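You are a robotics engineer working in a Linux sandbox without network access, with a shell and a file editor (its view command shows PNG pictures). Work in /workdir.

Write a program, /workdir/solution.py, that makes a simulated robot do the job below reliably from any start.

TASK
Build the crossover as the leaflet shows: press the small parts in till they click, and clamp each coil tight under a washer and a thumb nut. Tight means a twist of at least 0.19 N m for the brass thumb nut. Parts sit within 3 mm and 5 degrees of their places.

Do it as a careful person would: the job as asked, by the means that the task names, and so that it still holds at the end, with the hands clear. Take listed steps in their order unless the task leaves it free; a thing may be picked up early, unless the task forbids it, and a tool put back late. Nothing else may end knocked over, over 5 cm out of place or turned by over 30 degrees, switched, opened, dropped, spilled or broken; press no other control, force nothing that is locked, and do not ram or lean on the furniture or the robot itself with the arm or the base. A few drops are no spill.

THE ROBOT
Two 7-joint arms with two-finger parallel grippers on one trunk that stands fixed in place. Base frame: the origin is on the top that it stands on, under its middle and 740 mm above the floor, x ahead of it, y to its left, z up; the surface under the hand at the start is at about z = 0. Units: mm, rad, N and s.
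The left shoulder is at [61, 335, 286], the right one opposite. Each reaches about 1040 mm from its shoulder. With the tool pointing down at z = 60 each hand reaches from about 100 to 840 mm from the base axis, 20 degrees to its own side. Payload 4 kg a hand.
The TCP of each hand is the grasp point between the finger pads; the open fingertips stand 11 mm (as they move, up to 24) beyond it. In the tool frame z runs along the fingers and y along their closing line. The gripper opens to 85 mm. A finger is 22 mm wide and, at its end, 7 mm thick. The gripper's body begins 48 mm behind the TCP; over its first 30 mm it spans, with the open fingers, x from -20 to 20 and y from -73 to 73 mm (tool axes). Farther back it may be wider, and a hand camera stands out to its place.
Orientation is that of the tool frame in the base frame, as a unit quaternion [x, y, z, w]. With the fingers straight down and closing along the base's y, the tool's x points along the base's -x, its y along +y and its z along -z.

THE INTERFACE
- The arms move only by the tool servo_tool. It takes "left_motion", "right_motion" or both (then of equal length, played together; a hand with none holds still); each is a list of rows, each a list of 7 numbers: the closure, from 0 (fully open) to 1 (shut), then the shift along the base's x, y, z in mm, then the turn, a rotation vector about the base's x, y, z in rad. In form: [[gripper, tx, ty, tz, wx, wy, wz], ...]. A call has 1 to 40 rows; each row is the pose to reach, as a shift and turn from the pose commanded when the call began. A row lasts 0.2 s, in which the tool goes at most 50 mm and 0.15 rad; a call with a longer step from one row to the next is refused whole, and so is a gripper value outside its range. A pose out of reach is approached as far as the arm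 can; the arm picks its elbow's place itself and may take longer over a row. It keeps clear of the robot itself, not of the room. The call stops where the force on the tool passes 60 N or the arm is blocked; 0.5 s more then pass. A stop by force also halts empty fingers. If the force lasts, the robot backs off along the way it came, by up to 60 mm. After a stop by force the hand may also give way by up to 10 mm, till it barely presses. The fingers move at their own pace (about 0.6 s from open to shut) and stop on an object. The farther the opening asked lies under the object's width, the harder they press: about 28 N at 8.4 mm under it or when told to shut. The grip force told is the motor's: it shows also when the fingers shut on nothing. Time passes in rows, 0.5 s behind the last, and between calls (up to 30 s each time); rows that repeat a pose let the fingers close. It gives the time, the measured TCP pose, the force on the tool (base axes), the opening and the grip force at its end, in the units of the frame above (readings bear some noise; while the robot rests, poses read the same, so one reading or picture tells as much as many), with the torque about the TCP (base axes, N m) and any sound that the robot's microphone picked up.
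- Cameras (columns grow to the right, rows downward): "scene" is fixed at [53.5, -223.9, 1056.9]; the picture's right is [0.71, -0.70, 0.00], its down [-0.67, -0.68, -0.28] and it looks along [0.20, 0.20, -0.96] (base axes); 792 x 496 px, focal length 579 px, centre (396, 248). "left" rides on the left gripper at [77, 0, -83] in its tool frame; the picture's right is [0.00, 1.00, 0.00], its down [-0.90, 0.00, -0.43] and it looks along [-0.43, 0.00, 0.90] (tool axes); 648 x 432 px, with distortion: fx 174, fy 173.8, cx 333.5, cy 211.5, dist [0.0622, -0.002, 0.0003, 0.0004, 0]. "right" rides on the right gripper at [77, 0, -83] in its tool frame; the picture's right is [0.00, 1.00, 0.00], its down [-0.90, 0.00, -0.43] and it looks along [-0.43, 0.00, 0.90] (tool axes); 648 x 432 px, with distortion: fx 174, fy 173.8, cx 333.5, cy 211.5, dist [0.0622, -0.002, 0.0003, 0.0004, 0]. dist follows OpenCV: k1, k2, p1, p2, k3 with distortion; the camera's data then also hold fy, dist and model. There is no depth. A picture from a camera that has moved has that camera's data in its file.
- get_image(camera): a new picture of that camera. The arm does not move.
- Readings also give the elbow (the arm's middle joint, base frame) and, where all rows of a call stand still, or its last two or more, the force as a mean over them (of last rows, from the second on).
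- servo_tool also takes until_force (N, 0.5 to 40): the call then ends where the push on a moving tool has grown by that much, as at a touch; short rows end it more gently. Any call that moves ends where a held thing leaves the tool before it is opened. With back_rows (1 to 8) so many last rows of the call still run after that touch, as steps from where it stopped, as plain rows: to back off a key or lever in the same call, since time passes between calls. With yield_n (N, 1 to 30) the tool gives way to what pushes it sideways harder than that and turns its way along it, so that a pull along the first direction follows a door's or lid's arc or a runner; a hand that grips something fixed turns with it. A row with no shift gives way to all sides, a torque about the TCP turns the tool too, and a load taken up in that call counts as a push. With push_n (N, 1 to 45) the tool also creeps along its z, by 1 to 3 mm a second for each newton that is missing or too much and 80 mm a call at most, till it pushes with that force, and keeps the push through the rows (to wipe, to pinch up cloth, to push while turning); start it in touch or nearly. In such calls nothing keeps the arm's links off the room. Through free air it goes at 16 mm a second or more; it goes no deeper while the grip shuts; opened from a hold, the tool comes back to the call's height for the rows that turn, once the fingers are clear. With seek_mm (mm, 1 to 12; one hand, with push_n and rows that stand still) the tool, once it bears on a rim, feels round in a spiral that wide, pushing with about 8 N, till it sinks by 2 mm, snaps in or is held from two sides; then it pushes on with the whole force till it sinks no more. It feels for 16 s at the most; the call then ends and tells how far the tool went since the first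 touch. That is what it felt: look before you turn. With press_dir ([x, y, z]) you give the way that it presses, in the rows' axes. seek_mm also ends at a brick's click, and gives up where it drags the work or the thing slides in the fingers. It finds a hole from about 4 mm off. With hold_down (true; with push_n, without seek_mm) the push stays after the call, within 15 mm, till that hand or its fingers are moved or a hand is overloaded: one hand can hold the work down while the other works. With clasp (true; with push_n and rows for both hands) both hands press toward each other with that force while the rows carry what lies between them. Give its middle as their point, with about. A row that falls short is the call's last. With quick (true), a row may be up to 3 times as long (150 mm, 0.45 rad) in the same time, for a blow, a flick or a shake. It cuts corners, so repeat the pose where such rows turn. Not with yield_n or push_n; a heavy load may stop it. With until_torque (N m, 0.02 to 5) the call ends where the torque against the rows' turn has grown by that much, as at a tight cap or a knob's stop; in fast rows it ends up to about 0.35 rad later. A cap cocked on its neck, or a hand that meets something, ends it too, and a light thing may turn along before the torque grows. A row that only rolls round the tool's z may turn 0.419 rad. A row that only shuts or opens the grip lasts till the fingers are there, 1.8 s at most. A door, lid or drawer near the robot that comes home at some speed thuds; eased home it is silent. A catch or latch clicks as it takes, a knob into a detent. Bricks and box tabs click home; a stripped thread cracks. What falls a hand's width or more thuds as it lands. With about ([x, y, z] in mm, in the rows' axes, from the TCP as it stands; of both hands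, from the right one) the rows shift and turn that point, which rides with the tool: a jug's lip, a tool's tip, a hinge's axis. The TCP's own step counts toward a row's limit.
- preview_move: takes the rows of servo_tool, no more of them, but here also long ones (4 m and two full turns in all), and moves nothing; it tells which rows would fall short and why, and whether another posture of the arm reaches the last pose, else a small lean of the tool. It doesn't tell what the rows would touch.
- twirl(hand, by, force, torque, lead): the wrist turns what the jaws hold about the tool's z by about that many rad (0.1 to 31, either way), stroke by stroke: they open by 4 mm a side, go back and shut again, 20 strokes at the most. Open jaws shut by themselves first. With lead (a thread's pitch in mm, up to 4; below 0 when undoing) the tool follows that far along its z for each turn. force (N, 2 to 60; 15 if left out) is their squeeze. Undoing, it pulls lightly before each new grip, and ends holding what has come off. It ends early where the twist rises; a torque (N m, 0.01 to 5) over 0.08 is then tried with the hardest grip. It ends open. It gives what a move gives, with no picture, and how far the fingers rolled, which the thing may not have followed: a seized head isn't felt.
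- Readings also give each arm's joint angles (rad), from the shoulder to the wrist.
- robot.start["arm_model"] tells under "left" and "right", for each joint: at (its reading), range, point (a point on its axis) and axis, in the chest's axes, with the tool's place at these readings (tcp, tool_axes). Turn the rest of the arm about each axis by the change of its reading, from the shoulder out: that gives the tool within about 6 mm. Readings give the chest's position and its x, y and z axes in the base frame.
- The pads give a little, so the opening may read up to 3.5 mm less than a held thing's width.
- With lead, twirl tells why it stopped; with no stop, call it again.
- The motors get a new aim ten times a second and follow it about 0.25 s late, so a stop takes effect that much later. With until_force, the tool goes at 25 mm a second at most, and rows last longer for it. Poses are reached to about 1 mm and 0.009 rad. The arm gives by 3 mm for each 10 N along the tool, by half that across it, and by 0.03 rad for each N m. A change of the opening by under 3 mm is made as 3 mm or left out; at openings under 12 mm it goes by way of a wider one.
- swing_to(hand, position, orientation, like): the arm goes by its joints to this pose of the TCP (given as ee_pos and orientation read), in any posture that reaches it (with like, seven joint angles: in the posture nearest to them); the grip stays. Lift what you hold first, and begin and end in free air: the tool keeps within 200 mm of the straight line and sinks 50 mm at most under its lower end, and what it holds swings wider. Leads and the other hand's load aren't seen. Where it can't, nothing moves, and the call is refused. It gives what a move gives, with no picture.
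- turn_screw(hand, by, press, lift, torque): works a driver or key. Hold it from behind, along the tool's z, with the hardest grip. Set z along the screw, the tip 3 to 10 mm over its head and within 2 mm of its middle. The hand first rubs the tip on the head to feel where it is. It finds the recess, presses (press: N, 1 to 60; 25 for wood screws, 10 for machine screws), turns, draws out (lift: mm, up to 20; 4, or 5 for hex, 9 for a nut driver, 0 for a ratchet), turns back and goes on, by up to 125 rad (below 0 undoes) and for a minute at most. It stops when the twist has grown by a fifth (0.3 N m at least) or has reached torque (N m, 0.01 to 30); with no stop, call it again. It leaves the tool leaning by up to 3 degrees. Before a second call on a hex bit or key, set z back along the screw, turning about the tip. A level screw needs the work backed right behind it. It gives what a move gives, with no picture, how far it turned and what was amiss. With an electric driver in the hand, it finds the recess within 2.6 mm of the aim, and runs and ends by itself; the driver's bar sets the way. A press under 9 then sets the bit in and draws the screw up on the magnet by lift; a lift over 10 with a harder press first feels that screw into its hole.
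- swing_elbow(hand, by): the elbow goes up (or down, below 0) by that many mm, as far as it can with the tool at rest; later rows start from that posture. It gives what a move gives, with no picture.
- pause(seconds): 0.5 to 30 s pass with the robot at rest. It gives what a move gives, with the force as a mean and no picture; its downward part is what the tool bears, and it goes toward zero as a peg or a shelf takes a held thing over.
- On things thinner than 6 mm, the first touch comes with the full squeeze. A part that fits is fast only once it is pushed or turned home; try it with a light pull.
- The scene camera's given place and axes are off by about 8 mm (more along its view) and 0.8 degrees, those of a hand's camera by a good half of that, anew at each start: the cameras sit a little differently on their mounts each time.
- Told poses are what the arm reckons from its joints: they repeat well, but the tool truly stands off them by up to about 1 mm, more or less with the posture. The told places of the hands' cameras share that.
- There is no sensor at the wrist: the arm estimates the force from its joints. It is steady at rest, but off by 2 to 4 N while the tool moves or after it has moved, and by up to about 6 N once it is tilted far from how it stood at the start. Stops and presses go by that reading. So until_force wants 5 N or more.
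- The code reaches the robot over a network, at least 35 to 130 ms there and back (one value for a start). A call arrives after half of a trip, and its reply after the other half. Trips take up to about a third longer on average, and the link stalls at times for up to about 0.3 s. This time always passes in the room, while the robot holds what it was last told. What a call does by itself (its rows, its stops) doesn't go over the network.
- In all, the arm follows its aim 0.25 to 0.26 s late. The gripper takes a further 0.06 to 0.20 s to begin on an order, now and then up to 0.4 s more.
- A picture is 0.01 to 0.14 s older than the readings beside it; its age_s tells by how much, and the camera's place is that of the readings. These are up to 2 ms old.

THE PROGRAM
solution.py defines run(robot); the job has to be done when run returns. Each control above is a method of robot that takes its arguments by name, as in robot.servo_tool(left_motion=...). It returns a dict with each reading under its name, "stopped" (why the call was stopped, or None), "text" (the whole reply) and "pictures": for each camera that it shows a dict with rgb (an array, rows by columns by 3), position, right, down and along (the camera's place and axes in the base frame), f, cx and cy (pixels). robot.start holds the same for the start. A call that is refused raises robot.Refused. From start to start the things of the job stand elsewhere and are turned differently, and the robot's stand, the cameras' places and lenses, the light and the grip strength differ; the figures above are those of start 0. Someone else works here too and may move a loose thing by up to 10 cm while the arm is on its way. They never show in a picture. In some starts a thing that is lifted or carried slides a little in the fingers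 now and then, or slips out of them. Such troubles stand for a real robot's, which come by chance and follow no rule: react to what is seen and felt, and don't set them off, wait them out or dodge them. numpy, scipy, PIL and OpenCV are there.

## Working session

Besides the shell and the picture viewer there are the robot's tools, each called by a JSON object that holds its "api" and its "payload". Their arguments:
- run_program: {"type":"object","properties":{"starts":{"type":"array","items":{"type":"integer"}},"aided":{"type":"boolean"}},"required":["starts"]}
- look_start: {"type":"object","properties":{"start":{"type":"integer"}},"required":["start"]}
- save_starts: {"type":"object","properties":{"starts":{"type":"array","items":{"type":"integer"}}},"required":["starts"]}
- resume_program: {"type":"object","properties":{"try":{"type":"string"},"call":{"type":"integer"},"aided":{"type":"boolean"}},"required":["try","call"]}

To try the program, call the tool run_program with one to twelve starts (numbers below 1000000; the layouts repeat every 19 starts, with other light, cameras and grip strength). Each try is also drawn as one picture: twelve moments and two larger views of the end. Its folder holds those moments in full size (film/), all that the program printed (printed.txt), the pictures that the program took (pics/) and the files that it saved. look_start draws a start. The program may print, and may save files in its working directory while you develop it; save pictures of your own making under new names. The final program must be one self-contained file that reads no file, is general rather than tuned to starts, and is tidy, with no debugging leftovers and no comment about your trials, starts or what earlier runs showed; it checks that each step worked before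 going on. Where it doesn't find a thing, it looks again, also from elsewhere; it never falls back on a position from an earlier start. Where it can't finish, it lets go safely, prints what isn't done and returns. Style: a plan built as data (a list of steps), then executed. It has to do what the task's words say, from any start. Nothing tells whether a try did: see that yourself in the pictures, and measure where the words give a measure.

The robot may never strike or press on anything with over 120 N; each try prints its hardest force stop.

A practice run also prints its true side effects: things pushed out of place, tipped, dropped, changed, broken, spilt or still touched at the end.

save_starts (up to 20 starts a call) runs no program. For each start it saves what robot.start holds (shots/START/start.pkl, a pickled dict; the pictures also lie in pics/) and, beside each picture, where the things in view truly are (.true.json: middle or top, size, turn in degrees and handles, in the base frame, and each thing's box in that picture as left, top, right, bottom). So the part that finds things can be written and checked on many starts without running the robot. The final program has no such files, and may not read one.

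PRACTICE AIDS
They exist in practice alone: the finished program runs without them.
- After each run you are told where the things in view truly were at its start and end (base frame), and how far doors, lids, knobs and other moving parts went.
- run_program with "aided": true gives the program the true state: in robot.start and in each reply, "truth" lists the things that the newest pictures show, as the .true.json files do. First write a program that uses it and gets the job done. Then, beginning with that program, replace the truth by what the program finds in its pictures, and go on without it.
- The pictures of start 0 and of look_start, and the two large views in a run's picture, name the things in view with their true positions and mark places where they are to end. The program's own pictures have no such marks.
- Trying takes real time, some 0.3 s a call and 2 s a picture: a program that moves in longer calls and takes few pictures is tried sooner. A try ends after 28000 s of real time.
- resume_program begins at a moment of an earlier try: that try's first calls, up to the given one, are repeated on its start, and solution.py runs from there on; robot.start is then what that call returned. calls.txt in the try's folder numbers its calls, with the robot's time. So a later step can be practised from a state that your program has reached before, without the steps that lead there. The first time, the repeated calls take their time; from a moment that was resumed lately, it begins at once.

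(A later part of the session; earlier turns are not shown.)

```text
truly, at the start (base frame, mm): large copper coil middle [482.0, 283.0, 13.0], turned -178.0 degrees; nylon clamp washer middle [309.0, 249.0, 4.0], turned 41.0 degrees; small copper coil middle [265.0, 148.0, 10.0], turned 66.0 degrees; nylon clamp washer middle [270.0, 356.0, 4.0], turned -45.0 degrees; brass thumb nut middle [405.0, 266.0, 8.0], turned -67.0 degrees; brass thumb nut middle [357.0, 180.0, 8.0], turned 31.0 degrees; red capacitor middle [409.0, -313.0, 25.0], turned 22.0 degrees; yellow capacitor middle [311.0, -288.0, 22.0], turned 166.0 degrees; blue capacitor middle [252.0, -419.0, 8.0], turned 24.0 degrees; cartridge fuse middle [161.0, -45.0, 6.0], turned 105.0 degrees; ceramic resistor middle [563.0, -376.0, 7.0], turned -11.0 degrees; ceramic resistor middle [357.0, -419.0, 7.0], turned -138.0 degrees; terminal plug middle [199.0, -197.0, 8.0], turned 28.0 degrees; terminal plug middle [175.0, -338.0, 8.0], turned 123.0 degrees; leaflet middle [567.0, -24.0, 133.0], turned -87.0 degrees; crossover board middle [340.0, -30.0, 27.0], turned -90.0 degrees
truly, at the end (base frame, mm): large copper coil middle [378.0, 50.0, 25.0], turned 75.0 degrees; nylon clamp washer middle [341.0, -40.0, 26.0], turned 110.0 degrees; small copper coil middle [293.0, 21.0, 32.0], turned -16.0 degrees; nylon clamp washer middle [378.0, 50.0, 42.0], turned 0.0 degrees; brass thumb nut middle [384.0, -112.0, 20.0], turned -176.0 degrees; brass thumb nut middle [375.0, 44.0, 58.0], turned 112.0 degrees; yellow capacitor middle [371.0, -177.0, 19.0], turned 178.0 degrees; blue capacitor middle [311.0, -29.0, 24.0], turned -90.0 degrees; cartridge fuse middle [282.0, -112.0, 22.0], turned -90.0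 degrees; ceramic resistor middle [328.0, -112.0, 24.0], turned -90.0 degrees; ceramic resistor middle [319.0, 50.0, 24.0], turned -90.0 degrees; terminal plug middle [273.0, -30.0, 26.0], turned -90.0 degrees; terminal plug middle [276.0, 50.0, 26.0], turned 90.0 degrees; deflector board middle [290.0, -594.0, 50.0], turned 0.0 degrees; long divider middle [340.0, -558.0, 50.0], turned 0.0 degrees; beech brace post middle [410.0, -594.0, 50.0], turned 90.0 degrees
3.3 uF: the blue capacitor slipped out of the fingers
6.8 uF: the yellow capacitor slipped out of the fingers
6.8 uF: there is no safe way to take the yellow capacitor
6.8 uF: there is no safe way to take the yellow capacitor
6.8 uF: there is no safe way to take the yellow capacitor
6.8 uF: there is no safe way to take the yellow capacitor
6.8 uF: there is no safe way to take the yellow capacitor
FAILED yellow capacitor 6.8 uF the yellow capacitor could not be fitted
15 uF: the red capacitor slipped out of the fingers
15 uF: no red capacitor is to be seen
15 uF: no red capacitor is to be seen
15 uF: no red capacitor is to be seen
15 uF: no red capacitor is to be seen
15 uF: no red capacitor is to be seen
FAILED red capacitor 15 uF the red capacitor could not be fitted
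R1: the resistor slipped out of the fingers
R2: the resistor slipped out of the fingers
2 A: the fuse slipped out of the fingers
IN: the terminal plug slipped out of the fingers
OUT: the terminal plug slipped out of the fingers
left stud: the large coil slipped out of the fingers
right stud: the small coil slipped out of the fingers
right stud: no small coil is to be seen
right stud: no small coil is to be seen
right stud: no small coil is to be seen
right stud: no small coil is to be seen
right stud: no small coil is to be seen
FAILED small coil right stud the small coil could not be fitted
left stud: the washer slipped out of the fingers
right stud: no washer is to be seen
right stud: no washer is to be seen
right stud: no washer is to be seen
right stud: no washer is to be seen
right stud: no washer is to be seen
right stud: no washer is to be seen
FAILED washer right stud the washer could not be fitted
left stud: the thumb nut slipped out of the fingers
right stud: the thumb nut slipped out of the fingers
The crossover is built.
real 5177 s; sim 5366.2

start 49: the program ran to its end; ended at 3828 s after 1363 calls; force stops 0; side effects: none; picture: runs/030_start49/film.png
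truly, at the start (base frame, mm): large copper coil middle [251.0, 324.0, 13.0], turned 31.0 degrees; nylon clamp washer middle [150.0, 48.0, 4.0], turned -59.0 degrees; small copper coil middle [429.0, 459.0, 10.0], turned -15.0 degrees; nylon clamp washer middle [48.0, 238.0, 4.0], turned -32.0 degrees; brass thumb nut middle [353.0, 319.0, 8.0], turned 51.0 degrees; brass thumb nut middle [176.0, 232.0, 8.0], turned -105.0 degrees; red capacitor middle [512.0, -237.0, 13.0], turned 103.0 degrees; yellow capacitor middle [281.0, -226.0, 22.0], turned 173.0 degrees; blue capacitor middle [185.0, 95.0, 8.0], turned 179.0 degrees; cartridge fuse middle [299.0, -337.0, 6.0], turned -11.0 degrees; ceramic resistor middle [169.0, -29.0, 7.0], turned 51.0 degrees; ceramic resistor middle [128.0, -229.0, 7.0], turned -161.0 degrees; terminal plug middle [136.0, -159.0, 8.0], turned -38.0 degrees; terminal plug middle [78.0, -23.0, 8.0], turned 122.0 degrees; spine board middle [340.0, -386.0, 50.0], turned 0.0 degrees; end board middle [340.0, -422.0, 50.0], turned 0.0 degrees
truly, at the end (base frame, mm): large copper coil middle [444.0, 102.0, 27.0], turned 91.0 degrees; nylon clamp washer middle [378.0, 151.0, 16.0], turned 58.0 degrees; small copper coil middle [311.0, -16.0, 28.0], turned -39.0 degrees; nylon clamp washer middle [412.0, 16.0, 16.0], turned -97.0 degrees; brass thumb nut middle [378.0, 150.0, 59.0], turned -172.0 degrees; brass thumb nut middle [384.0, -12.0, 53.0], turned -159.0 degrees; red capacitor middle [398.0, 70.0, 29.0], turned 90.0 degrees; yellow capacitor middle [352.0, 70.0, 26.0], turned 90.0 degrees; blue capacitor middle [311.0, 69.0, 24.0], turned 90.0 degrees; cartridge fuse middle [323.0, 100.0, 18.0], turned 109.0 degrees; ceramic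 resistor middle [392.0, 223.0, 11.0], turned -147.0 degrees; ceramic resistor middle [319.0, 150.0, 25.0], turned -90.0 degrees; terminal plug middle [276.0, 150.0, 26.0], turned -90.0 degrees; terminal plug middle [223.0, 70.0, 14.0], turned -157.0 degrees; deflector board middle [290.0, -494.0, 50.0], turned 0.0 degrees; beech brace post middle [410.0, -494.0, 50.0], turned 90.0 degrees
3.3 uF: the blue capacitor slipped out of the fingers
6.8 uF: the yellow capacitor slipped out of the fingers
15 uF: the red capacitor slipped out of the fingers
R1: the resistor slipped out of the fingers
R2: there is no safe way to take the resistor
R2: the resistor slipped out of the fingers
R2: there is no safe way to take the resistor
R2: there is no safe way to take the resistor
R2: there is no safe way to take the resistor
R2: there is no safe way to take the resistor
FAILED resistor R2 the resistor could not be fitted
2 A: the fuse slipped out of the fingers
2 A: there is no safe way to take the fuse
2 A: there is no safe way to take the fuse
2 A: there is no safe way to take the fuse
2 A: there is no safe way to take the fuse
2 A: there is no safe way to take the fuse
FAILED fuse 2 A the fuse could not be fitted
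IN: the terminal plug slipped out of the fingers
OUT: there is no safe way to take the terminal plug
OUT: there is no safe way to take the terminal plug
OUT: there is no safe way to take the terminal plug
OUT: there is no safe way to take the terminal plug
OUT: there is no safe way to take the terminal plug
OUT: there is no safe way to take the terminal plug
FAILED terminal plug OUT the terminal plug could not be fitted
left stud: the large coil slipped out of the fingers
left stud: no large coil is to be seen
left stud: no large coil is to be seen
left stud: no large coil is to be seen
left stud: no large coil is to be seen
left stud: no large coil is to be seen
FAILED large coil left stud the large coil could not be fitted
right stud: the small coil slipped out of the fingers
right stud: no small coil is to be seen
right stud: no small coil is to be seen
right stud: no small coil is to be seen
right stud: no small coil is to be seen
right stud: no small coil is to be seen
FAILED small coil right stud the small coil could not be fitted
left stud: the washer slipped out of the fingers
right stud: the washer slipped out of the fingers
right stud: there is no safe way to take the washer
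right stud: there is no safe way to take the washer
right stud: there is no safe way to take the washer
right stud: there is no safe way to take the washer
right stud: there is no safe way to take the washer
FAILED washer right stud the washer could not be fitted
left stud: the thumb nut slipped out of the fingers
right stud: the thumb nut slipped out of the fingers
The crossover is built.
real 4899 s; sim 3828.3

start 51: the program ran to its end; ended at 2743 s after 1084 calls; force stops 0; side effects: none; picture: runs/030_start51/film.png
truly, at the start (base frame, mm): large copper coil middle [351.0, 200.0, 13.0], turned -33.0 degrees; nylon clamp washer middle [156.0, 129.0, 4.0], turned 115.0 degrees; small copper coil middle [93.0, 42.0, 10.0], turned -49.0 degrees; nylon clamp washer middle [491.0, 350.0, 4.0], turned 169.0 degrees; brass thumb nut middle [291.0, 322.0, 8.0], turned 94.0 degrees; brass thumb nut middle [421.0, 237.0, 8.0], turned -67.0 degrees; red capacitor middle [362.0, -385.0, 13.0], turned 47.0 degrees; yellow capacitor middle [440.0, -382.0, 10.0], turned -97.0 degrees; blue capacitor middle [480.0, -318.0, 8.0], turned -28.0 degrees; cartridge fuse middle [194.0, -362.0, 6.0], turned -74.0 degrees; ceramic resistor middle [471.0, 84.0, 7.0], turned -82.0 degrees; terminal plug middle [210.0, 18.0, 8.0], turned -159.0 degrees; terminal plug middle [135.0, -60.0, 8.0], turned 8.0 degrees; leaflet middle [594.0, 79.0, 133.0], turned -90.0 degrees; spine board middle [340.0, -436.0, 50.0], turned 0.0 degrees; end board middle [340.0, -472.0, 50.0], turned 0.0 degrees
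truly, at the end (base frame, mm): large copper coil middle [281.0, 58.0, 39.0], turned 17.0 degrees; nylon clamp washer middle [383.0, -63.0, 36.0], turned 45.0 degrees; small copper coil middle [384.0, -63.0, 22.0], turned -148.0 degrees; nylon clamp washer middle [281.0, 101.0, 43.0], turned -173.0 degrees; brass thumb nut middle [378.0, 100.0, 59.0], turned -178.0 degrees; brass thumb nut middle [384.0, -62.0, 53.0], turned 133.0 degrees; red capacitor middle [398.0, 21.0, 29.0], turned 90.0 degrees; yellow capacitor middle [352.0, 20.0, 26.0], turned 90.0 degrees; blue capacitor middle [311.0, 19.0, 24.0], turned -90.0 degrees; cartridge fuse middle [282.0, -61.0, 22.0], turned -90.0 degrees; ceramic resistor middle [328.0, -62.0, 24.0], turned -90.0 degrees; ceramic resistor middle [319.0, 100.0, 24.0], turned -90.0 degrees; terminal plug middle [340.0, 95.0, 26.0], turned 171.0 degrees; terminal plug middle [276.0, 100.0, 26.0], turned -90.0 degrees; deflector board middle [290.0, -544.0, 50.0], turned 0.0 degrees; long divider middle [340.0, -508.0, 50.0], turned 0.0 degrees
3.3 uF: the blue capacitor slipped out of the fingers
6.8 uF: the yellow capacitor slipped out of the fingers
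15 uF: the red capacitor slipped out of the fingers
R1: the resistor slipped out of the fingers
R2: there is no safe way to take the resistor
R2: the resistor slipped out of the fingers
2 A: the fuse slipped out of the fingers
IN: the terminal plug slipped out of the fingers
OUT: there is no safe way to take the terminal plug
OUT: there is no safe way to take the terminal plug
OUT: there is no safe way to take the terminal plug
OUT: there is no safe way to take the terminal plug
OUT: there is no safe way to take the terminal plug
OUT: there is no safe way to take the terminal plug
FAILED terminal plug OUT the terminal plug could not be fitted
left stud: the large coil slipped out of the fingers
left stud: no large coil is to be seen
left stud: no large coil is to be seen
left stud: no large coil is to be seen
left stud: no large coil is to be seen
left stud: no large coil is to be seen
FAILED large coil left stud the large coil could not be fitted
right stud: the small coil slipped out of the fingers
left stud: the washer slipped out of the fingers
right stud: the washer slipped out of the fingers
left stud: the thumb nut slipped out of the fingers
right stud: the thumb nut slipped out of the fingers
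The crossover is built.
real 3452 s; sim 2742.6

start 52: the program ran to its end; ended at 3844 s after 1387 calls; force stops 0; side effects: none; picture: runs/030_start52/film.png
truly, at the start (base frame, mm): large copper coil middle [203.0, 72.0, 13.0], turned -156.0 degrees; nylon clamp washer middle [210.0, 458.0, 4.0], turned -97.0 degrees; small copper coil middle [532.0, 469.0, 10.0], turned -31.0 degrees; nylon clamp washer middle [305.0, 293.0, 4.0], turned -42.0 degrees; brass thumb nut middle [471.0, 286.0, 8.0], turned 59.0 degrees; brass thumb nut middle [508.0, 395.0, 8.0], turned -81.0 degrees; red capacitor middle [235.0, -16.0, 13.0], turned 74.0 degrees; yellow capacitor middle [406.0, -254.0, 10.0], turned 145.0 degrees; blue capacitor middle [296.0, -145.0, 20.0], turned 87.0 degrees; cartridge fuse middle [457.0, -157.0, 18.0], turned 109.0 degrees; ceramic resistor middle [182.0, -65.0, 7.0], turned 89.0 degrees; ceramic resistor middle [203.0, -177.0, 7.0], turned -102.0 degrees; terminal plug middle [652.0, -192.0, 8.0], turned 95.0 degrees; terminal plug middle [319.0, -265.0, 8.0], turned 7.0 degrees; leaflet middle [644.0, 126.0, 133.0], turned -89.0 degrees; crossover board middle [390.0, 120.0, 27.0], turned -90.0 degrees
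truly, at the end (base frame, mm): large copper coil middle [428.0, 201.0, 25.0], turned 154.0 degrees; nylon clamp washer middle [435.0, 39.0, 36.0], turned 151.0 degrees; small copper coil middle [435.0, 38.0, 22.0], turned -173.0 degrees; nylon clamp washer middle [428.0, 200.0, 42.0], turned 147.0 degrees; brass thumb nut middle [488.0, 301.0, 13.0], turned 120.0 degrees; brass thumb nut middle [428.0, 200.0, 59.0], turned -149.0 degrees; red capacitor middle [448.0, 120.0, 29.0], turned 90.0 degrees; yellow capacitor middle [402.0, 120.0, 26.0], turned -90.0 degrees; blue capacitor middle [361.0, 119.0, 24.0], turned 90.0 degrees; cartridge fuse middle [431.0, 141.0, 37.0], turned 91.0 degrees; ceramic resistor middle [425.0, 138.0, 22.0], turned 93.0 degrees; ceramic resistor middle [369.0, 200.0, 24.0], turned -90.0 degrees; terminal plug middle [327.0, 200.0, 26.0], turned -90.0 degrees; terminal plug middle [323.0, 120.0, 26.0], turned -90.0 degrees; mortised side panel middle [390.0, -670.0, 8.0], turned -90.0 degrees; deflector board middle [340.0, -444.0, 50.0], turned 0.0 degrees
3.3 uF: the blue capacitor slipped out of the fingers
6.8 uF: the yellow capacitor slipped out of the fingers
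15 uF: the red capacitor slipped out of the fingers
R1: the resistor slipped out of the fingers
R2: there is no safe way to take the resistor
R2: there is no safe way to take the resistor
R2: there is no safe way to take the resistor
R2: there is no safe way to take the resistor
R2: there is no safe way to take the resistor
R2: there is no safe way to take the resistor
FAILED resistor R2 the resistor could not be fitted
2 A: the fuse slipped out of the fingers
2 A: no fuse is to be seen
2 A: no fuse is to be seen
2 A: no fuse is to be seen
2 A: no fuse is to be seen
2 A: no fuse is to be seen
FAILED fuse 2 A the fuse could not be fitted
IN: the terminal plug slipped out of the fingers
OUT: the terminal plug slipped out of the fingers
left stud: the large coil slipped out of the fingers
right stud: the small coil slipped out of the fingers
right stud: the small coil slipped out of the fingers
left stud: the washer slipped out of the fingers
right stud: the washer slipped out of the fingers
left stud: the thumb nut slipped out of the fingers
left stud: the thumb nut slipped out of the fingers
right stud: no thumb nut is to be seen
right stud: no thumb nut is to be seen
right stud: no thumb nut is to be seen
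right stud: no thumb nut is to be seen
right stud: no thumb nut is to be seen
right stud: no thumb nut is to be seen
FAILED thumb nut right stud the thumb nut could not be fitted
The crossover is built.
real 4424 s; sim 3843.7

start 53: the program ran to its end; ended at 3171 s after 1163 calls; force stops 0; side effects: none; picture: runs/030_start53/film.png
truly, at the start (base frame, mm): large copper coil middle [360.0, 285.0, 13.0], turned 71.0 degrees; nylon clamp washer middle [211.0, 252.0, 4.0], turned 127.0 degrees; small copper coil middle [333.0, 454.0, 10.0], turned 3.0 degrees; nylon clamp washer middle [274.0, 115.0, 4.0], turned -8.0 degrees; brass thumb nut middle [495.0, 349.0, 8.0], turned 65.0 degrees; brass thumb nut middle [284.0, 250.0, 8.0], turned -54.0 degrees; red capacitor middle [285.0, -298.0, 20.0], turned 91.0 degrees; yellow capacitor middle [229.0, -234.0, 10.0], turned -17.0 degrees; blue capacitor middle [519.0, -193.0, 8.0], turned 107.0 degrees; cartridge fuse middle [463.0, -267.0, 18.0], turned 10.0 degrees; ceramic resistor middle [482.0, -104.0, 7.0], turned 171.0 degrees; ceramic resistor middle [225.0, -9.0, 7.0], turned -169.0 degrees; terminal plug middle [593.0, -287.0, 8.0], turned 118.0 degrees; terminal plug middle [143.0, -127.0, 8.0], turned -158.0 degrees; leaflet middle [639.0, 86.0, 133.0], turned -89.0 degrees; spine board middle [390.0, -386.0, 50.0], turned 0.0 degrees
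truly, at the end (base frame, mm): large copper coil middle [427.0, 151.0, 25.0], turned 145.0 degrees; nylon clamp washer middle [428.0, 150.0, 42.0], turned 15.0 degrees; small copper coil middle [434.0, -12.0, 22.0], turned -81.0 degrees; nylon clamp washer middle [387.0, 140.0, 26.0], turned -86.0 degrees; brass thumb nut middle [452.0, 124.0, 24.0], turned 38.0 degrees; brass thumb nut middle [428.0, 150.0, 54.0], turned -135.0 degrees; red capacitor middle [448.0, 69.0, 29.0], turned -90.0 degrees; yellow capacitor middle [402.0, 70.0, 26.0], turned -90.0 degrees; blue capacitor middle [361.0, 69.0, 24.0], turned -90.0 degrees; cartridge fuse middle [332.0, -12.0, 22.0], turned -90.0 degrees; ceramic resistor middle [369.0, 150.0, 24.0], turned -90.0 degrees; ceramic resistor middle [416.0, 219.0, 7.0], turned -42.0 degrees; terminal plug middle [323.0, 70.0, 26.0], turned -90.0 degrees; terminal plug middle [326.0, 150.0, 26.0], turned -90.0 degrees; deflector board middle [340.0, -494.0, 50.0], turned 0.0 degrees; mortised side panel middle [390.0, -720.0, 8.0], turned -90.0 degrees
3.3 uF: the blue capacitor slipped out of the fingers
6.8 uF: the yellow capacitor slipped out of the fingers
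15 uF: the red capacitor slipped out of the fingers
R1: the resistor slipped out of the fingers
R2: the resistor slipped out of the fingers
R2: there is no safe way to take the resistor
R2: there is no safe way to take the resistor
R2: there is no safe way to take the resistor
R2: the fingers didn't get the resistor squarely
R2: the fingers didn't get the resistor squarely
FAILED resistor R2 the resistor could not be fitted
2 A: the fuse slipped out of the fingers
IN: the terminal plug slipped out of the fingers
OUT: the terminal plug slipped out of the fingers
OUT: the terminal plug slipped out of the fingers
left stud: the large coil slipped out of the fingers
right stud: the small coil slipped out of the fingers
left stud: the washer slipped out of the fingers
right stud: no washer is to be seen
right stud: no washer is to be seen
right stud: no washer is to be seen
right stud: no washer is to be seen
right stud: no washer is to be seen
right stud: no washer is to be seen
FAILED washer right stud the washer could not be fitted
left stud: the thumb nut slipped out of the fingers
right stud: the thumb nut slipped out of the fingers
right stud: there is no safe way to take the thumb nut
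right stud: there is no safe way to take the thumb nut
right stud: there is no safe way to take the thumb nut
right stud: there is no safe way to take the thumb nut
right stud: there is no safe way to take the thumb nut
FAILED thumb nut right stud the thumb nut could not be fitted
The crossover is built.
real 4066 s; sim 3171.3
```

```bash
cd /workdir && ls && wc -l src/* && cat build.sh && ls runs | tail -15
```

```text
ba.py
build.sh
cam0.py
cams4.pkl
core.py
dev.py
e1.py
ed.py
fake.py
fk.sh
lint.py
mkres.py
mont.py
p15.sh
pics
runs
scams.pkl
shots
solution.py
src
src_bak1
src_bak2
start0
t1.py
t10.py
t11.py
t12.py
t13.py
t14.py
t15.py
t16.py
t17.py
t18.py
t19.py
t2.py
t20.py
t21.py
t22.py
t23.py
t24.py
t25.py
t26.py
t27.py
t28.py
t29.py
t3.py
t30.py
t31.py
t32.py
t33.py
t34.py
t35.py
t36.py
t37.py
t38.py
t39.py
t4.py
t40.py
t5.py
t6.py
t7.py
t8.py
t9.py
tr.py
v
x1.py
x2.py
x3.py
x4.py
x5.py
x6.py
x7.py
x8.py
xaid.py
xarm.py
xdrop.py
xexp.py
xlib.py
xlog.py
xres.py
xspy.py
xstate.py
xtruth.py
   15 src/00_head.py
   63 src/10_job.py
  200 src/20_geom.py
  117 src/30_arm.py
  194 src/40_vision.py
  179 src/50_hand.py
   67 src/55_world.py
  310 src/57_parts.py
  291 src/60_plan.py
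  386 src/70_build.py
 1822 total
#!/bin/bash
# build.sh [extra files...]: solution.py = the sources, then the extras
cd /workdir; cat src/[0-9]*.py > core.py; cat core.py "$@" > solution.py; python3 -c "import ast;ast.parse(open('solution.py').read())"
025_start42
026_start35
027_start38
028_start42
029_start42
030_start43
030_start44
030_start45
030_start46
030_start47
030_start48
030_start49
030_start51
030_start52
030_start53
```

```bash
cd /workdir && cat src/00_head* src/10_job* src/20_geom* src/30_arm*
```

```text
"""Builds the loudspeaker crossover that the leaflet shows.

The hand cameras find the board, calibrate themselves on its print and find the loose parts.
Every path is tried on a model of the arm and the bench before it is driven. Units: mm, rad, N.
"""
import functools
import itertools
from collections import Counter, namedtuple

import cv2
import numpy as np
from scipy.optimize import least_squares, linear_sum_assignment
from scipy.spatial.distance import cdist
from scipy.spatial.transform import Rotation

# ---------------------------------------------------------------- the job

# A part's own frame: x along it, z up as it sits on the board, the origin in its body's middle.
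# grip is how far the fingertips stay above its underside; pitch is the spacing of its pins.
Kind = namedtuple("Kind", "name shape size colour grip pitch")
BLUE = Kind("blue capacitor", "tube", (30, 16, 16), "blue", 5, 0)
YELLOW = Kind("yellow capacitor", "tube", (38, 20, 20), "yellow", 7, 0)
RED = Kind("red capacitor", "tube", (46, 26, 26), "red", 9, 0)
FUSE = Kind("fuse", "tube", (38, 12, 12), "white", 3, 0)
RESISTOR = Kind("resistor", "block", (48, 13, 13), "white", 1.8, 36)
PLUG = Kind("terminal plug", "block", (27, 15, 18), "green", 1.8, 14)
LARGE_COIL = Kind("large coil", "disc", (54, 54, 26), "coil", 9, 0)
SMALL_COIL = Kind("small coil", "disc", (42, 42, 20), "coil", 6, 0)
WASHER = Kind("washer", "disc", (28, 28, 8), "white", 1.8, 0)
NUT = Kind("thumb nut", "disc", (26, 26, 15), "brass", 4, 0)
PIN_LENGTH = 8
HOLE_RADIUS = 3.8
NUT_HUB = 6
FUSE_CAP = 8
THREAD_PITCH = 1.0
NUT_TORQUE = 0.3

# The leaflet's steps. A seat is the middle of the fitted part in the board's frame: x to the
# right as the print reads, y away from the reader, z above the bench.
Step = namedtuple("Step", "action kind fitting seat")
PLAN = [
    Step("press_in", BLUE, "3.3 uF", (0, -29, 24)),
    Step("press_in", YELLOW, "6.8 uF", (0, 12, 26)),
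    Step("press_in", RED, "15 uF", (0, 58, 29)),
    Step("press_in", RESISTOR, "R1", (-80, -21, 27.5)),
    Step("press_in", RESISTOR, "R2", (82, -12, 27.5)),
    Step("press_in", FUSE, "2 A", (82, -58, 22)),
    Step("press_in", PLUG, "IN", (-80, -64, 30)),
    Step("press_in", PLUG, "OUT", (0, -67, 30)),
    Step("slide_on", LARGE_COIL, "left stud", (-80, 38, 25)),
    Step("slide_on", SMALL_COIL, "right stud", (82, 44, 22)),
    Step("slide_on", WASHER, "left stud", (-80, 38, 42)),
    Step("slide_on", WASHER, "right stud", (82, 44, 36)),
    Step("screw_on", NUT, "left stud", (-80, 38, 53.5)),
    Step("screw_on", NUT, "right stud", (82, 44, 47.5)),
]

# The board's drawing, and the fixed things of its bench, in the board's frame.
BOARD_TOP = 12
BOARD_HALF = (124.3, 84.3)
PRINTED_RINGS = [(-79.3, 37.45, 28.3), (81.35, 43.5, 22.4)]
FITTING_TOPS = {"3.3 uF": 27, "6.8 uF": 28, "15 uF": 31, "2 A": 27, "R1": 21, "R2": 21, "IN": 21, "OUT": 21,
                "left stud": 53, "right stud": 47}
PLATE = (190, 350, -115, 115, 12)
BENCH_BOXES = [  # x from, x to, y from, y to, top
    (-125, 125, -85, 85, BOARD_TOP),
    (-140, -92, -100, -54, 9), (92, 140, -100, -54, 9),
    (-140, -92, 54, 100, 9), (92, 140, 54, 100, 9),
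    PLATE,
    (434, 586, -140, 140, 12), (449, 600, -135, 135, 96),  # the next job's rack and its boards
    (575, 1500, 145, 400, 280), (620, 1500, -130, 145, 40),
    (-720, -540, -100, 400, 60), (-1500, -720, -100, 400, 280),  # the next bench's tray and tools
    (-3000, 3000, 350, 1000, 3000),  # the wall
]
WORK_AREA = (-520, 450, -420, 345)
LEAFLET_PROFILE = [(-96.5, 0), (38, 265), (66, 265), (96.5, 0)]
LEAFLET_HALF = 210

# ---------------------------------------------------------------- geometry

UP = np.array([0.0, 0.0, 1.0])
FINGERS_DOWN = np.diag([-1.0, 1.0, -1.0])


def spin(axis, angle):
    """The rotation matrix for a turn about a unit axis."""
    return cv2.Rodrigues(np.multiply(axis, float(angle)))[0]


def frame(position, rotation=np.eye(3)):
    result = np.eye(4)
    result[:3, :3], result[:3, 3] = rotation, position
    return result


def level_frame(x, y, z, yaw):
    return frame((x, y, z), spin(UP, yaw))


def nudge(change):
    """A frame from a shift and a rotation vector."""
    return frame(change[:3], cv2.Rodrigues(np.array(change[3:6], float))[0])


def apply(transform, points):
    return np.asarray(points, float) @ transform[:3, :3].T + transform[:3, 3]


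def inverse(transform):
    return np.linalg.inv(transform)


def turn_between(start, end):
    return cv2.Rodrigues(end @ start.T)[0].ravel()


def wrap(angle):
    return (angle + np.pi) % (2 * np.pi) - np.pi


def unit(vector):
    return vector / np.linalg.norm(vector, axis=-1, keepdims=True)


def ramp(values, zero, one):
    return np.clip((values - zero) / (one - zero), 0, 1)


def heading(vector):
    return np.arctan2(vector[1], vector[0])


def level(angle):
    return np.array([np.cos(angle), np.sin(angle), 0.0])


def tool_frame(pose):
    """A tool pose is [x, y, z, yaw, tilt, roll]; a positive tilt leans the hand to its camera's side."""
    turn = spin(UP, pose[3]) @ spin((1, 0, 0), pose[5]) @ spin((0, -1, 0), pose[4])
    return frame(pose[:3], turn @ FINGERS_DOWN)


def tool_pose(transform):
    yaw, roll, pitch = Rotation.from_matrix(transform[:3, :3] @ FINGERS_DOWN).as_euler("ZXY")
    return np.r_[transform[:3, 3], yaw, -pitch, roll]


def at_height(pose, z):
    return np.r_[pose[:2], z, pose[3:]]


def raised(pose, by):
    return at_height(pose, pose[2] + by)


def backed(pose, by):
    return np.r_[pose[:3] - by * tool_frame(pose)[:3, 2], pose[3:]]


def facing_like(pose, other):
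    """The same pose, with its yaw told within half a turn of the other's."""
    return np.r_[pose[:3], other[3] + wrap(pose[3] - other[3]), pose[4:]]


def between(waypoints, step=22.0, turn=0.13):
    """Closely spaced poses along the waypoints, without the first."""
    poses = []
    for start, end in zip(waypoints, waypoints[1:]):
        change = end - start
        count = np.ceil(max(np.linalg.norm(change[:3]) / step, np.linalg.norm(change[3:]) / turn, 1))
        poses += [start + change * f for f in np.arange(1, count + 1) / count]
    return poses


def grid(*axes):
    return np.array(list(itertools.product(*axes)), float)


def ring(radius, z, count=32):
    angles = np.arange(count) * 2 * np.pi / count
    return np.c_[radius * np.cos(angles), radius * np.sin(angles), np.full(count, z)]


@functools.cache
def body_points(kind):
    """The corners of a part's body, in its own frame."""
    half = np.array(kind.size) / 2
    if kind.shape == "block":
        return grid(*[(-h, h) for h in half])
    if kind.shape == "disc":
        return np.vstack([ring(half[0], z, 48) for z in (-half[2], half[2])])
    return np.vstack([ring(half[1], x, 24) for x in (-half[0], half[0])])[:, ::-1]


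@functools.cache
def symmetries(kind):
    """The turns after which a part is the same again."""
    if kind.shape == "disc":
        flips = (0,) if kind == NUT else (0, 2)
        turns = grid(flips, np.arange(16) / 4)
    else:
        turns = grid(range(4) if kind.shape == "tube" else [0], (0, 2))
    return [frame((0, 0, 0), spin(UP, b) @ spin((1, 0, 0), a)) for a, b in turns * np.pi / 2]


def pin_points(kind, out=PIN_LENGTH):
    return grid((-kind.pitch / 2, kind.pitch / 2), [0], [-kind.size[2] / 2 - out])


def outer_points(kind):
    return np.vstack([body_points(kind), pin_points(kind)]) if kind.pitch else body_points(kind)


# A solid is convex: rows [normal, offset], each at most the distance to it.

def solid_round(points, normals):
    normals = unit(np.asarray(normals, float))
    return np.c_[normals, -(np.asarray(points) @ normals.T).max(axis=0)]


def moved_solid(solid, transform):
    return solid @ inverse(transform)


ALL_ROUND = np.array([n for n in grid(*[(-1, 0, 1)] * 3) if n.any()])


def box_solid(x0, x1, y0, y1, top, bottom=-50):
    return solid_round(grid((x0, x1), (y0, y1), (bottom, top)), ALL_ROUND)


def column_solid(x, y, radius, top):
    points = np.vstack([ring(radius, z) for z in (-50, top)]) + (x, y, 0)
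    return solid_round(points, np.vstack([ring(1, 0, 16), ring(1, 1, 8), [UP]]))


class Obstacles:
    """Solids, and the balls of the other arm. A ball is a row [x, y, z, radius]."""
    FAR = 60.0

    def __init__(self, solids, balls=None):
        self.planes, self.balls = np.vstack(solids), balls
        self.counts = np.array([len(solid) for solid in solids])
        self.starts = np.cumsum(self.counts) - self.counts

    def clearance(self, balls):
        """The smallest gap to these balls, up to FAR."""
        middles, radii, normals = balls[:, :3], balls[:, 3:], self.planes[:, :3]
        low, high = (middles - radii).min(axis=0), (middles + radii).max(axis=0)
        bounds = (normals @ (high + low) - np.abs(normals) @ (high - low)) / 2 + self.planes[:, 3]
        near = np.maximum.reduceat(bounds, self.starts) < self.FAR
        gap = self.FAR
        if near.any():
            planes, counts = self.planes[np.repeat(near, self.counts)], self.counts[near]
            sides = middles @ planes[:, :3].T + planes[:, 3]
            gap = min(gap, (np.maximum.reduceat(sides, np.cumsum(counts) - counts, axis=1) - radii).min())
        if self.balls is not None:
            gap = min(gap, (cdist(middles, self.balls[:, :3]) - radii - self.balls[:, 3]).min())
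        return gap

    def in_sight(self, eye, points):
        """For each point, whether no solid stands between it and the eye."""
        if len(points) > 400:
            return np.concatenate([self.in_sight(eye, half) for half in np.array_split(points, 2)])
        start, end = self.planes @ np.r_[eye, 1], points @ self.planes[:, :3].T + self.planes[:, 3]
        share = start / (start - end + 1e-9)
        enters = np.maximum.reduceat(np.where(start > 0, np.where(end < 0, share, 2), 0), self.starts, axis=1)
        leaves = np.minimum.reduceat(np.where((start <= 0) & (end > 0), share, 1), self.starts, axis=1)
        return (enters >= leaves).all(axis=1)


def with_radius(points, radius):
    return np.c_[points, np.full(len(points), radius)]


def moved_balls(balls, transform):
    return np.c_[apply(transform, balls[:, :3]), balls[:, 3]]

# ---------------------------------------------------------------- the robot's model

FULL_OPENING = 85.0
FINGER_HALF = 11.0
CAMERA_MOUNT = frame((77, 0, -83), spin((0, -1, 0), 0.445) @ spin(UP, np.pi / 2))
SHOULDERS = [column_solid(60, 330, 48, 340), column_solid(60, -330, 48, 340)]
ROBOT_SOLIDS = [column_solid(0, 0, 49, 70), box_solid(-130, 70, -29, 29, 93, 68), column_solid(-25, 0, 22, 1200),
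                *SHOULDERS]


def fingertip(opening):
    """How far the fingertips stand beyond the TCP; they swing on a 57 mm link."""
    return np.sqrt(57.1 ** 2 - (opening / 2 - 4.9) ** 2) - 32.8


@functools.cache
def hand_balls(opening):
    """Balls that cover the fingers, the gripper, its camera and the wrist, in the tool frame."""
    tip, half = fingertip(opening), opening / 2
    knuckle, elbow = np.array([0, half + 21, tip - 48]), np.array([0, 50 + 0.25 * half, -64 - 0.5 * half])
    links = np.linspace(knuckle, elbow, 4)
    finger = np.vstack([
        with_radius(grid(np.linspace(-11, 11, 6), (half, half + 7), (tip, tip - 7)), 0),
        with_radius(grid((-6, 0, 6), [half + 6], (tip - 15, tip - 23, tip - 31)), 6),
        with_radius(grid((-10, 10), [half + 8], [tip - 45]), 10),
        with_radius(np.vstack([links + (x, 0, 0) for x in (-5, 5)]), 11)])
    return np.vstack([
        finger, finger * (1, -1, 1, 1),
        with_radius(grid([0], (-25, 0, 25), [-70]), 23),
        with_radius(grid([0], [0], [-122]), 43),
        with_radius(grid([0], [0], (-160, -200, -240, -280, -310)), 49),
        with_radius(grid([-48], (-12, 12), (-87, -111)), 12),
        with_radius(grid((72, 88), (-11, 11), [-95]), 17),
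        with_radius(grid([58], (-26, 0, 26), [-152]), 24)])


class Chain:
    """One arm's joints."""
    UPPER_ARM, FOREARM, WRIST = 421, 314, 309

    def __init__(self, start, hand):
        model = start["arm_model"][hand]
        chest = frame(start["chest position"], np.array(start["chest axes"]).T)
        self.zero = np.array(model["at"])
        self.low, self.high = np.array(model["range"]).T
        self.points = np.c_[apply(chest, model["point"]), np.ones(7)]
        self.axes = unit(np.array(model["axis"]) @ chest[:3, :3].T)
        self.twists = np.zeros((7, 4, 4))
        self.twists[:, :3, :3] = np.cross(np.eye(3), self.axes[:, None])
        self.twists[:, :3, 3] = np.cross(self.points[:, :3], self.axes)
        self.tool = chest @ frame(model["tcp"], np.array(model["tool_axes"]).T)
        self.shoulder = np.r_[self.points[0, :2], self.points[1, 2]]

    def forward(self, angles):
        """The tool frame, the joints' places and the joints' axes."""
        turns = (angles - self.zero)[:, None, None]
        links = np.eye(4) + np.sin(turns) * self.twists + (1 - np.cos(turns)) * (self.twists @ self.twists)
        links = np.array(list(itertools.accumulate(links, np.matmul)))
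        places = (links @ self.points[..., None])[:, :3, 0]
        return links[-1] @ self.tool, places, (links[:, :3, :3] @ self.axes[..., None])[..., 0]

    def allows(self, angles):
        """Whether the joints keep off their limits, and the elbow and the wrist aren't straight."""
        inside = (angles > self.low + 0.06) & (angles < self.high - 0.06)
        return inside.all() and angles[3] > 0.35 and abs(angles[5]) > 0.12

    def reach(self, angles, target):
        """The angles for a nearby tool frame, with the least joint motion; None if there are none."""
        for _ in range(8):
            tool, places, axes = self.forward(angles)
            miss = np.concatenate([(target[:3, 3] - tool[:3, 3]) / 300, turn_between(tool[:3, :3], target[:3, :3])])
            if np.abs(miss).max() < 0.004:
                return angles if self.allows(angles) else None
            jacobian = np.hstack([np.cross(axes, tool[:3, 3] - places) / 300, axes])
            change = jacobian @ np.linalg.solve(jacobian.T @ jacobian + 1e-5 * np.eye(6), miss)
            if np.abs(change).max() > 0.5:
                return None
            angles = angles + change
        return None

    def rough_postures(self, pose):
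        """Nearly the angles for a pose with the elbow on top, the wrist either way round."""
        tool = tool_frame(pose)
        way = tool[:3, 3] - self.WRIST * tool[:3, 2] - self.shoulder
        span, upper, fore = np.linalg.norm(way), self.UPPER_ARM, self.FOREARM
        if not 262 < span < 722:
            return []
        lean = np.arccos(way[2] / span) - np.arccos((upper ** 2 + span ** 2 - fore ** 2) / (2 * upper * span))
        bend = np.arccos((span ** 2 - upper ** 2 - fore ** 2) / (2 * upper * fore))
        arm = [heading(way) * self.axes[0, 2], lean, 0, bend]
        straight, _, axes = self.forward(np.r_[arm, 0, 0, 0])
        basis = np.array([np.cross(axes[5], axes[4]), axes[5], axes[4]])
        turn = basis @ tool[:3, :3] @ straight[:3, :3].T @ basis.T
        twist, roll = heading(turn[:, 2]), np.arctan2(turn[2, 1], -turn[2, 0]) * np.sign(axes[4] @ axes[6])
        flex = np.arccos(np.clip(turn[2, 2], -1, 1))
        return [np.r_[arm, wrap(twist + flip), flex * np.cos(flip), wrap(roll + flip)] for flip in (0, np.pi)]

    def postures(self, pose):
        found = [self.reach(angles, tool_frame(pose)) for angles in self.rough_postures(pose)
                 if self.allows(angles) and abs(angles[4]) < 2.3]
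        return [angles for angles in found if angles is not None]

    def upright(self, like, radius, height):
        """The posture with the fingers down at this radius and height, its first and last joints as given."""
        angles = self.rough_postures(np.r_[self.shoulder[:2] + (radius, 0), height, 0, 0, 0])[0]
        return np.r_[like[0], angles[1:6], like[6]]

    def link_balls(self, places):
        """Balls along the upper arm's outer half and the forearm."""
        shares = np.linspace(0, 1, 5)[:, None]
        return with_radius(np.vstack([places[a] + shares * (places[b] - places[a]) for a, b in ((2, 3), (3, 5))]), 62)

    def balls(self, angles):
        """Balls that cover the arm and its hand."""
        tool, places, _ = self.forward(angles)
        hand = [[0, 0, -20, 65], [0, 0, -70, 78], [50, 0, -110, 65], *hand_balls(0)[hand_balls(0)[:, 3] > 40]]
        return np.vstack([self.link_balls(places), moved_balls(np.array(hand), tool)])
```

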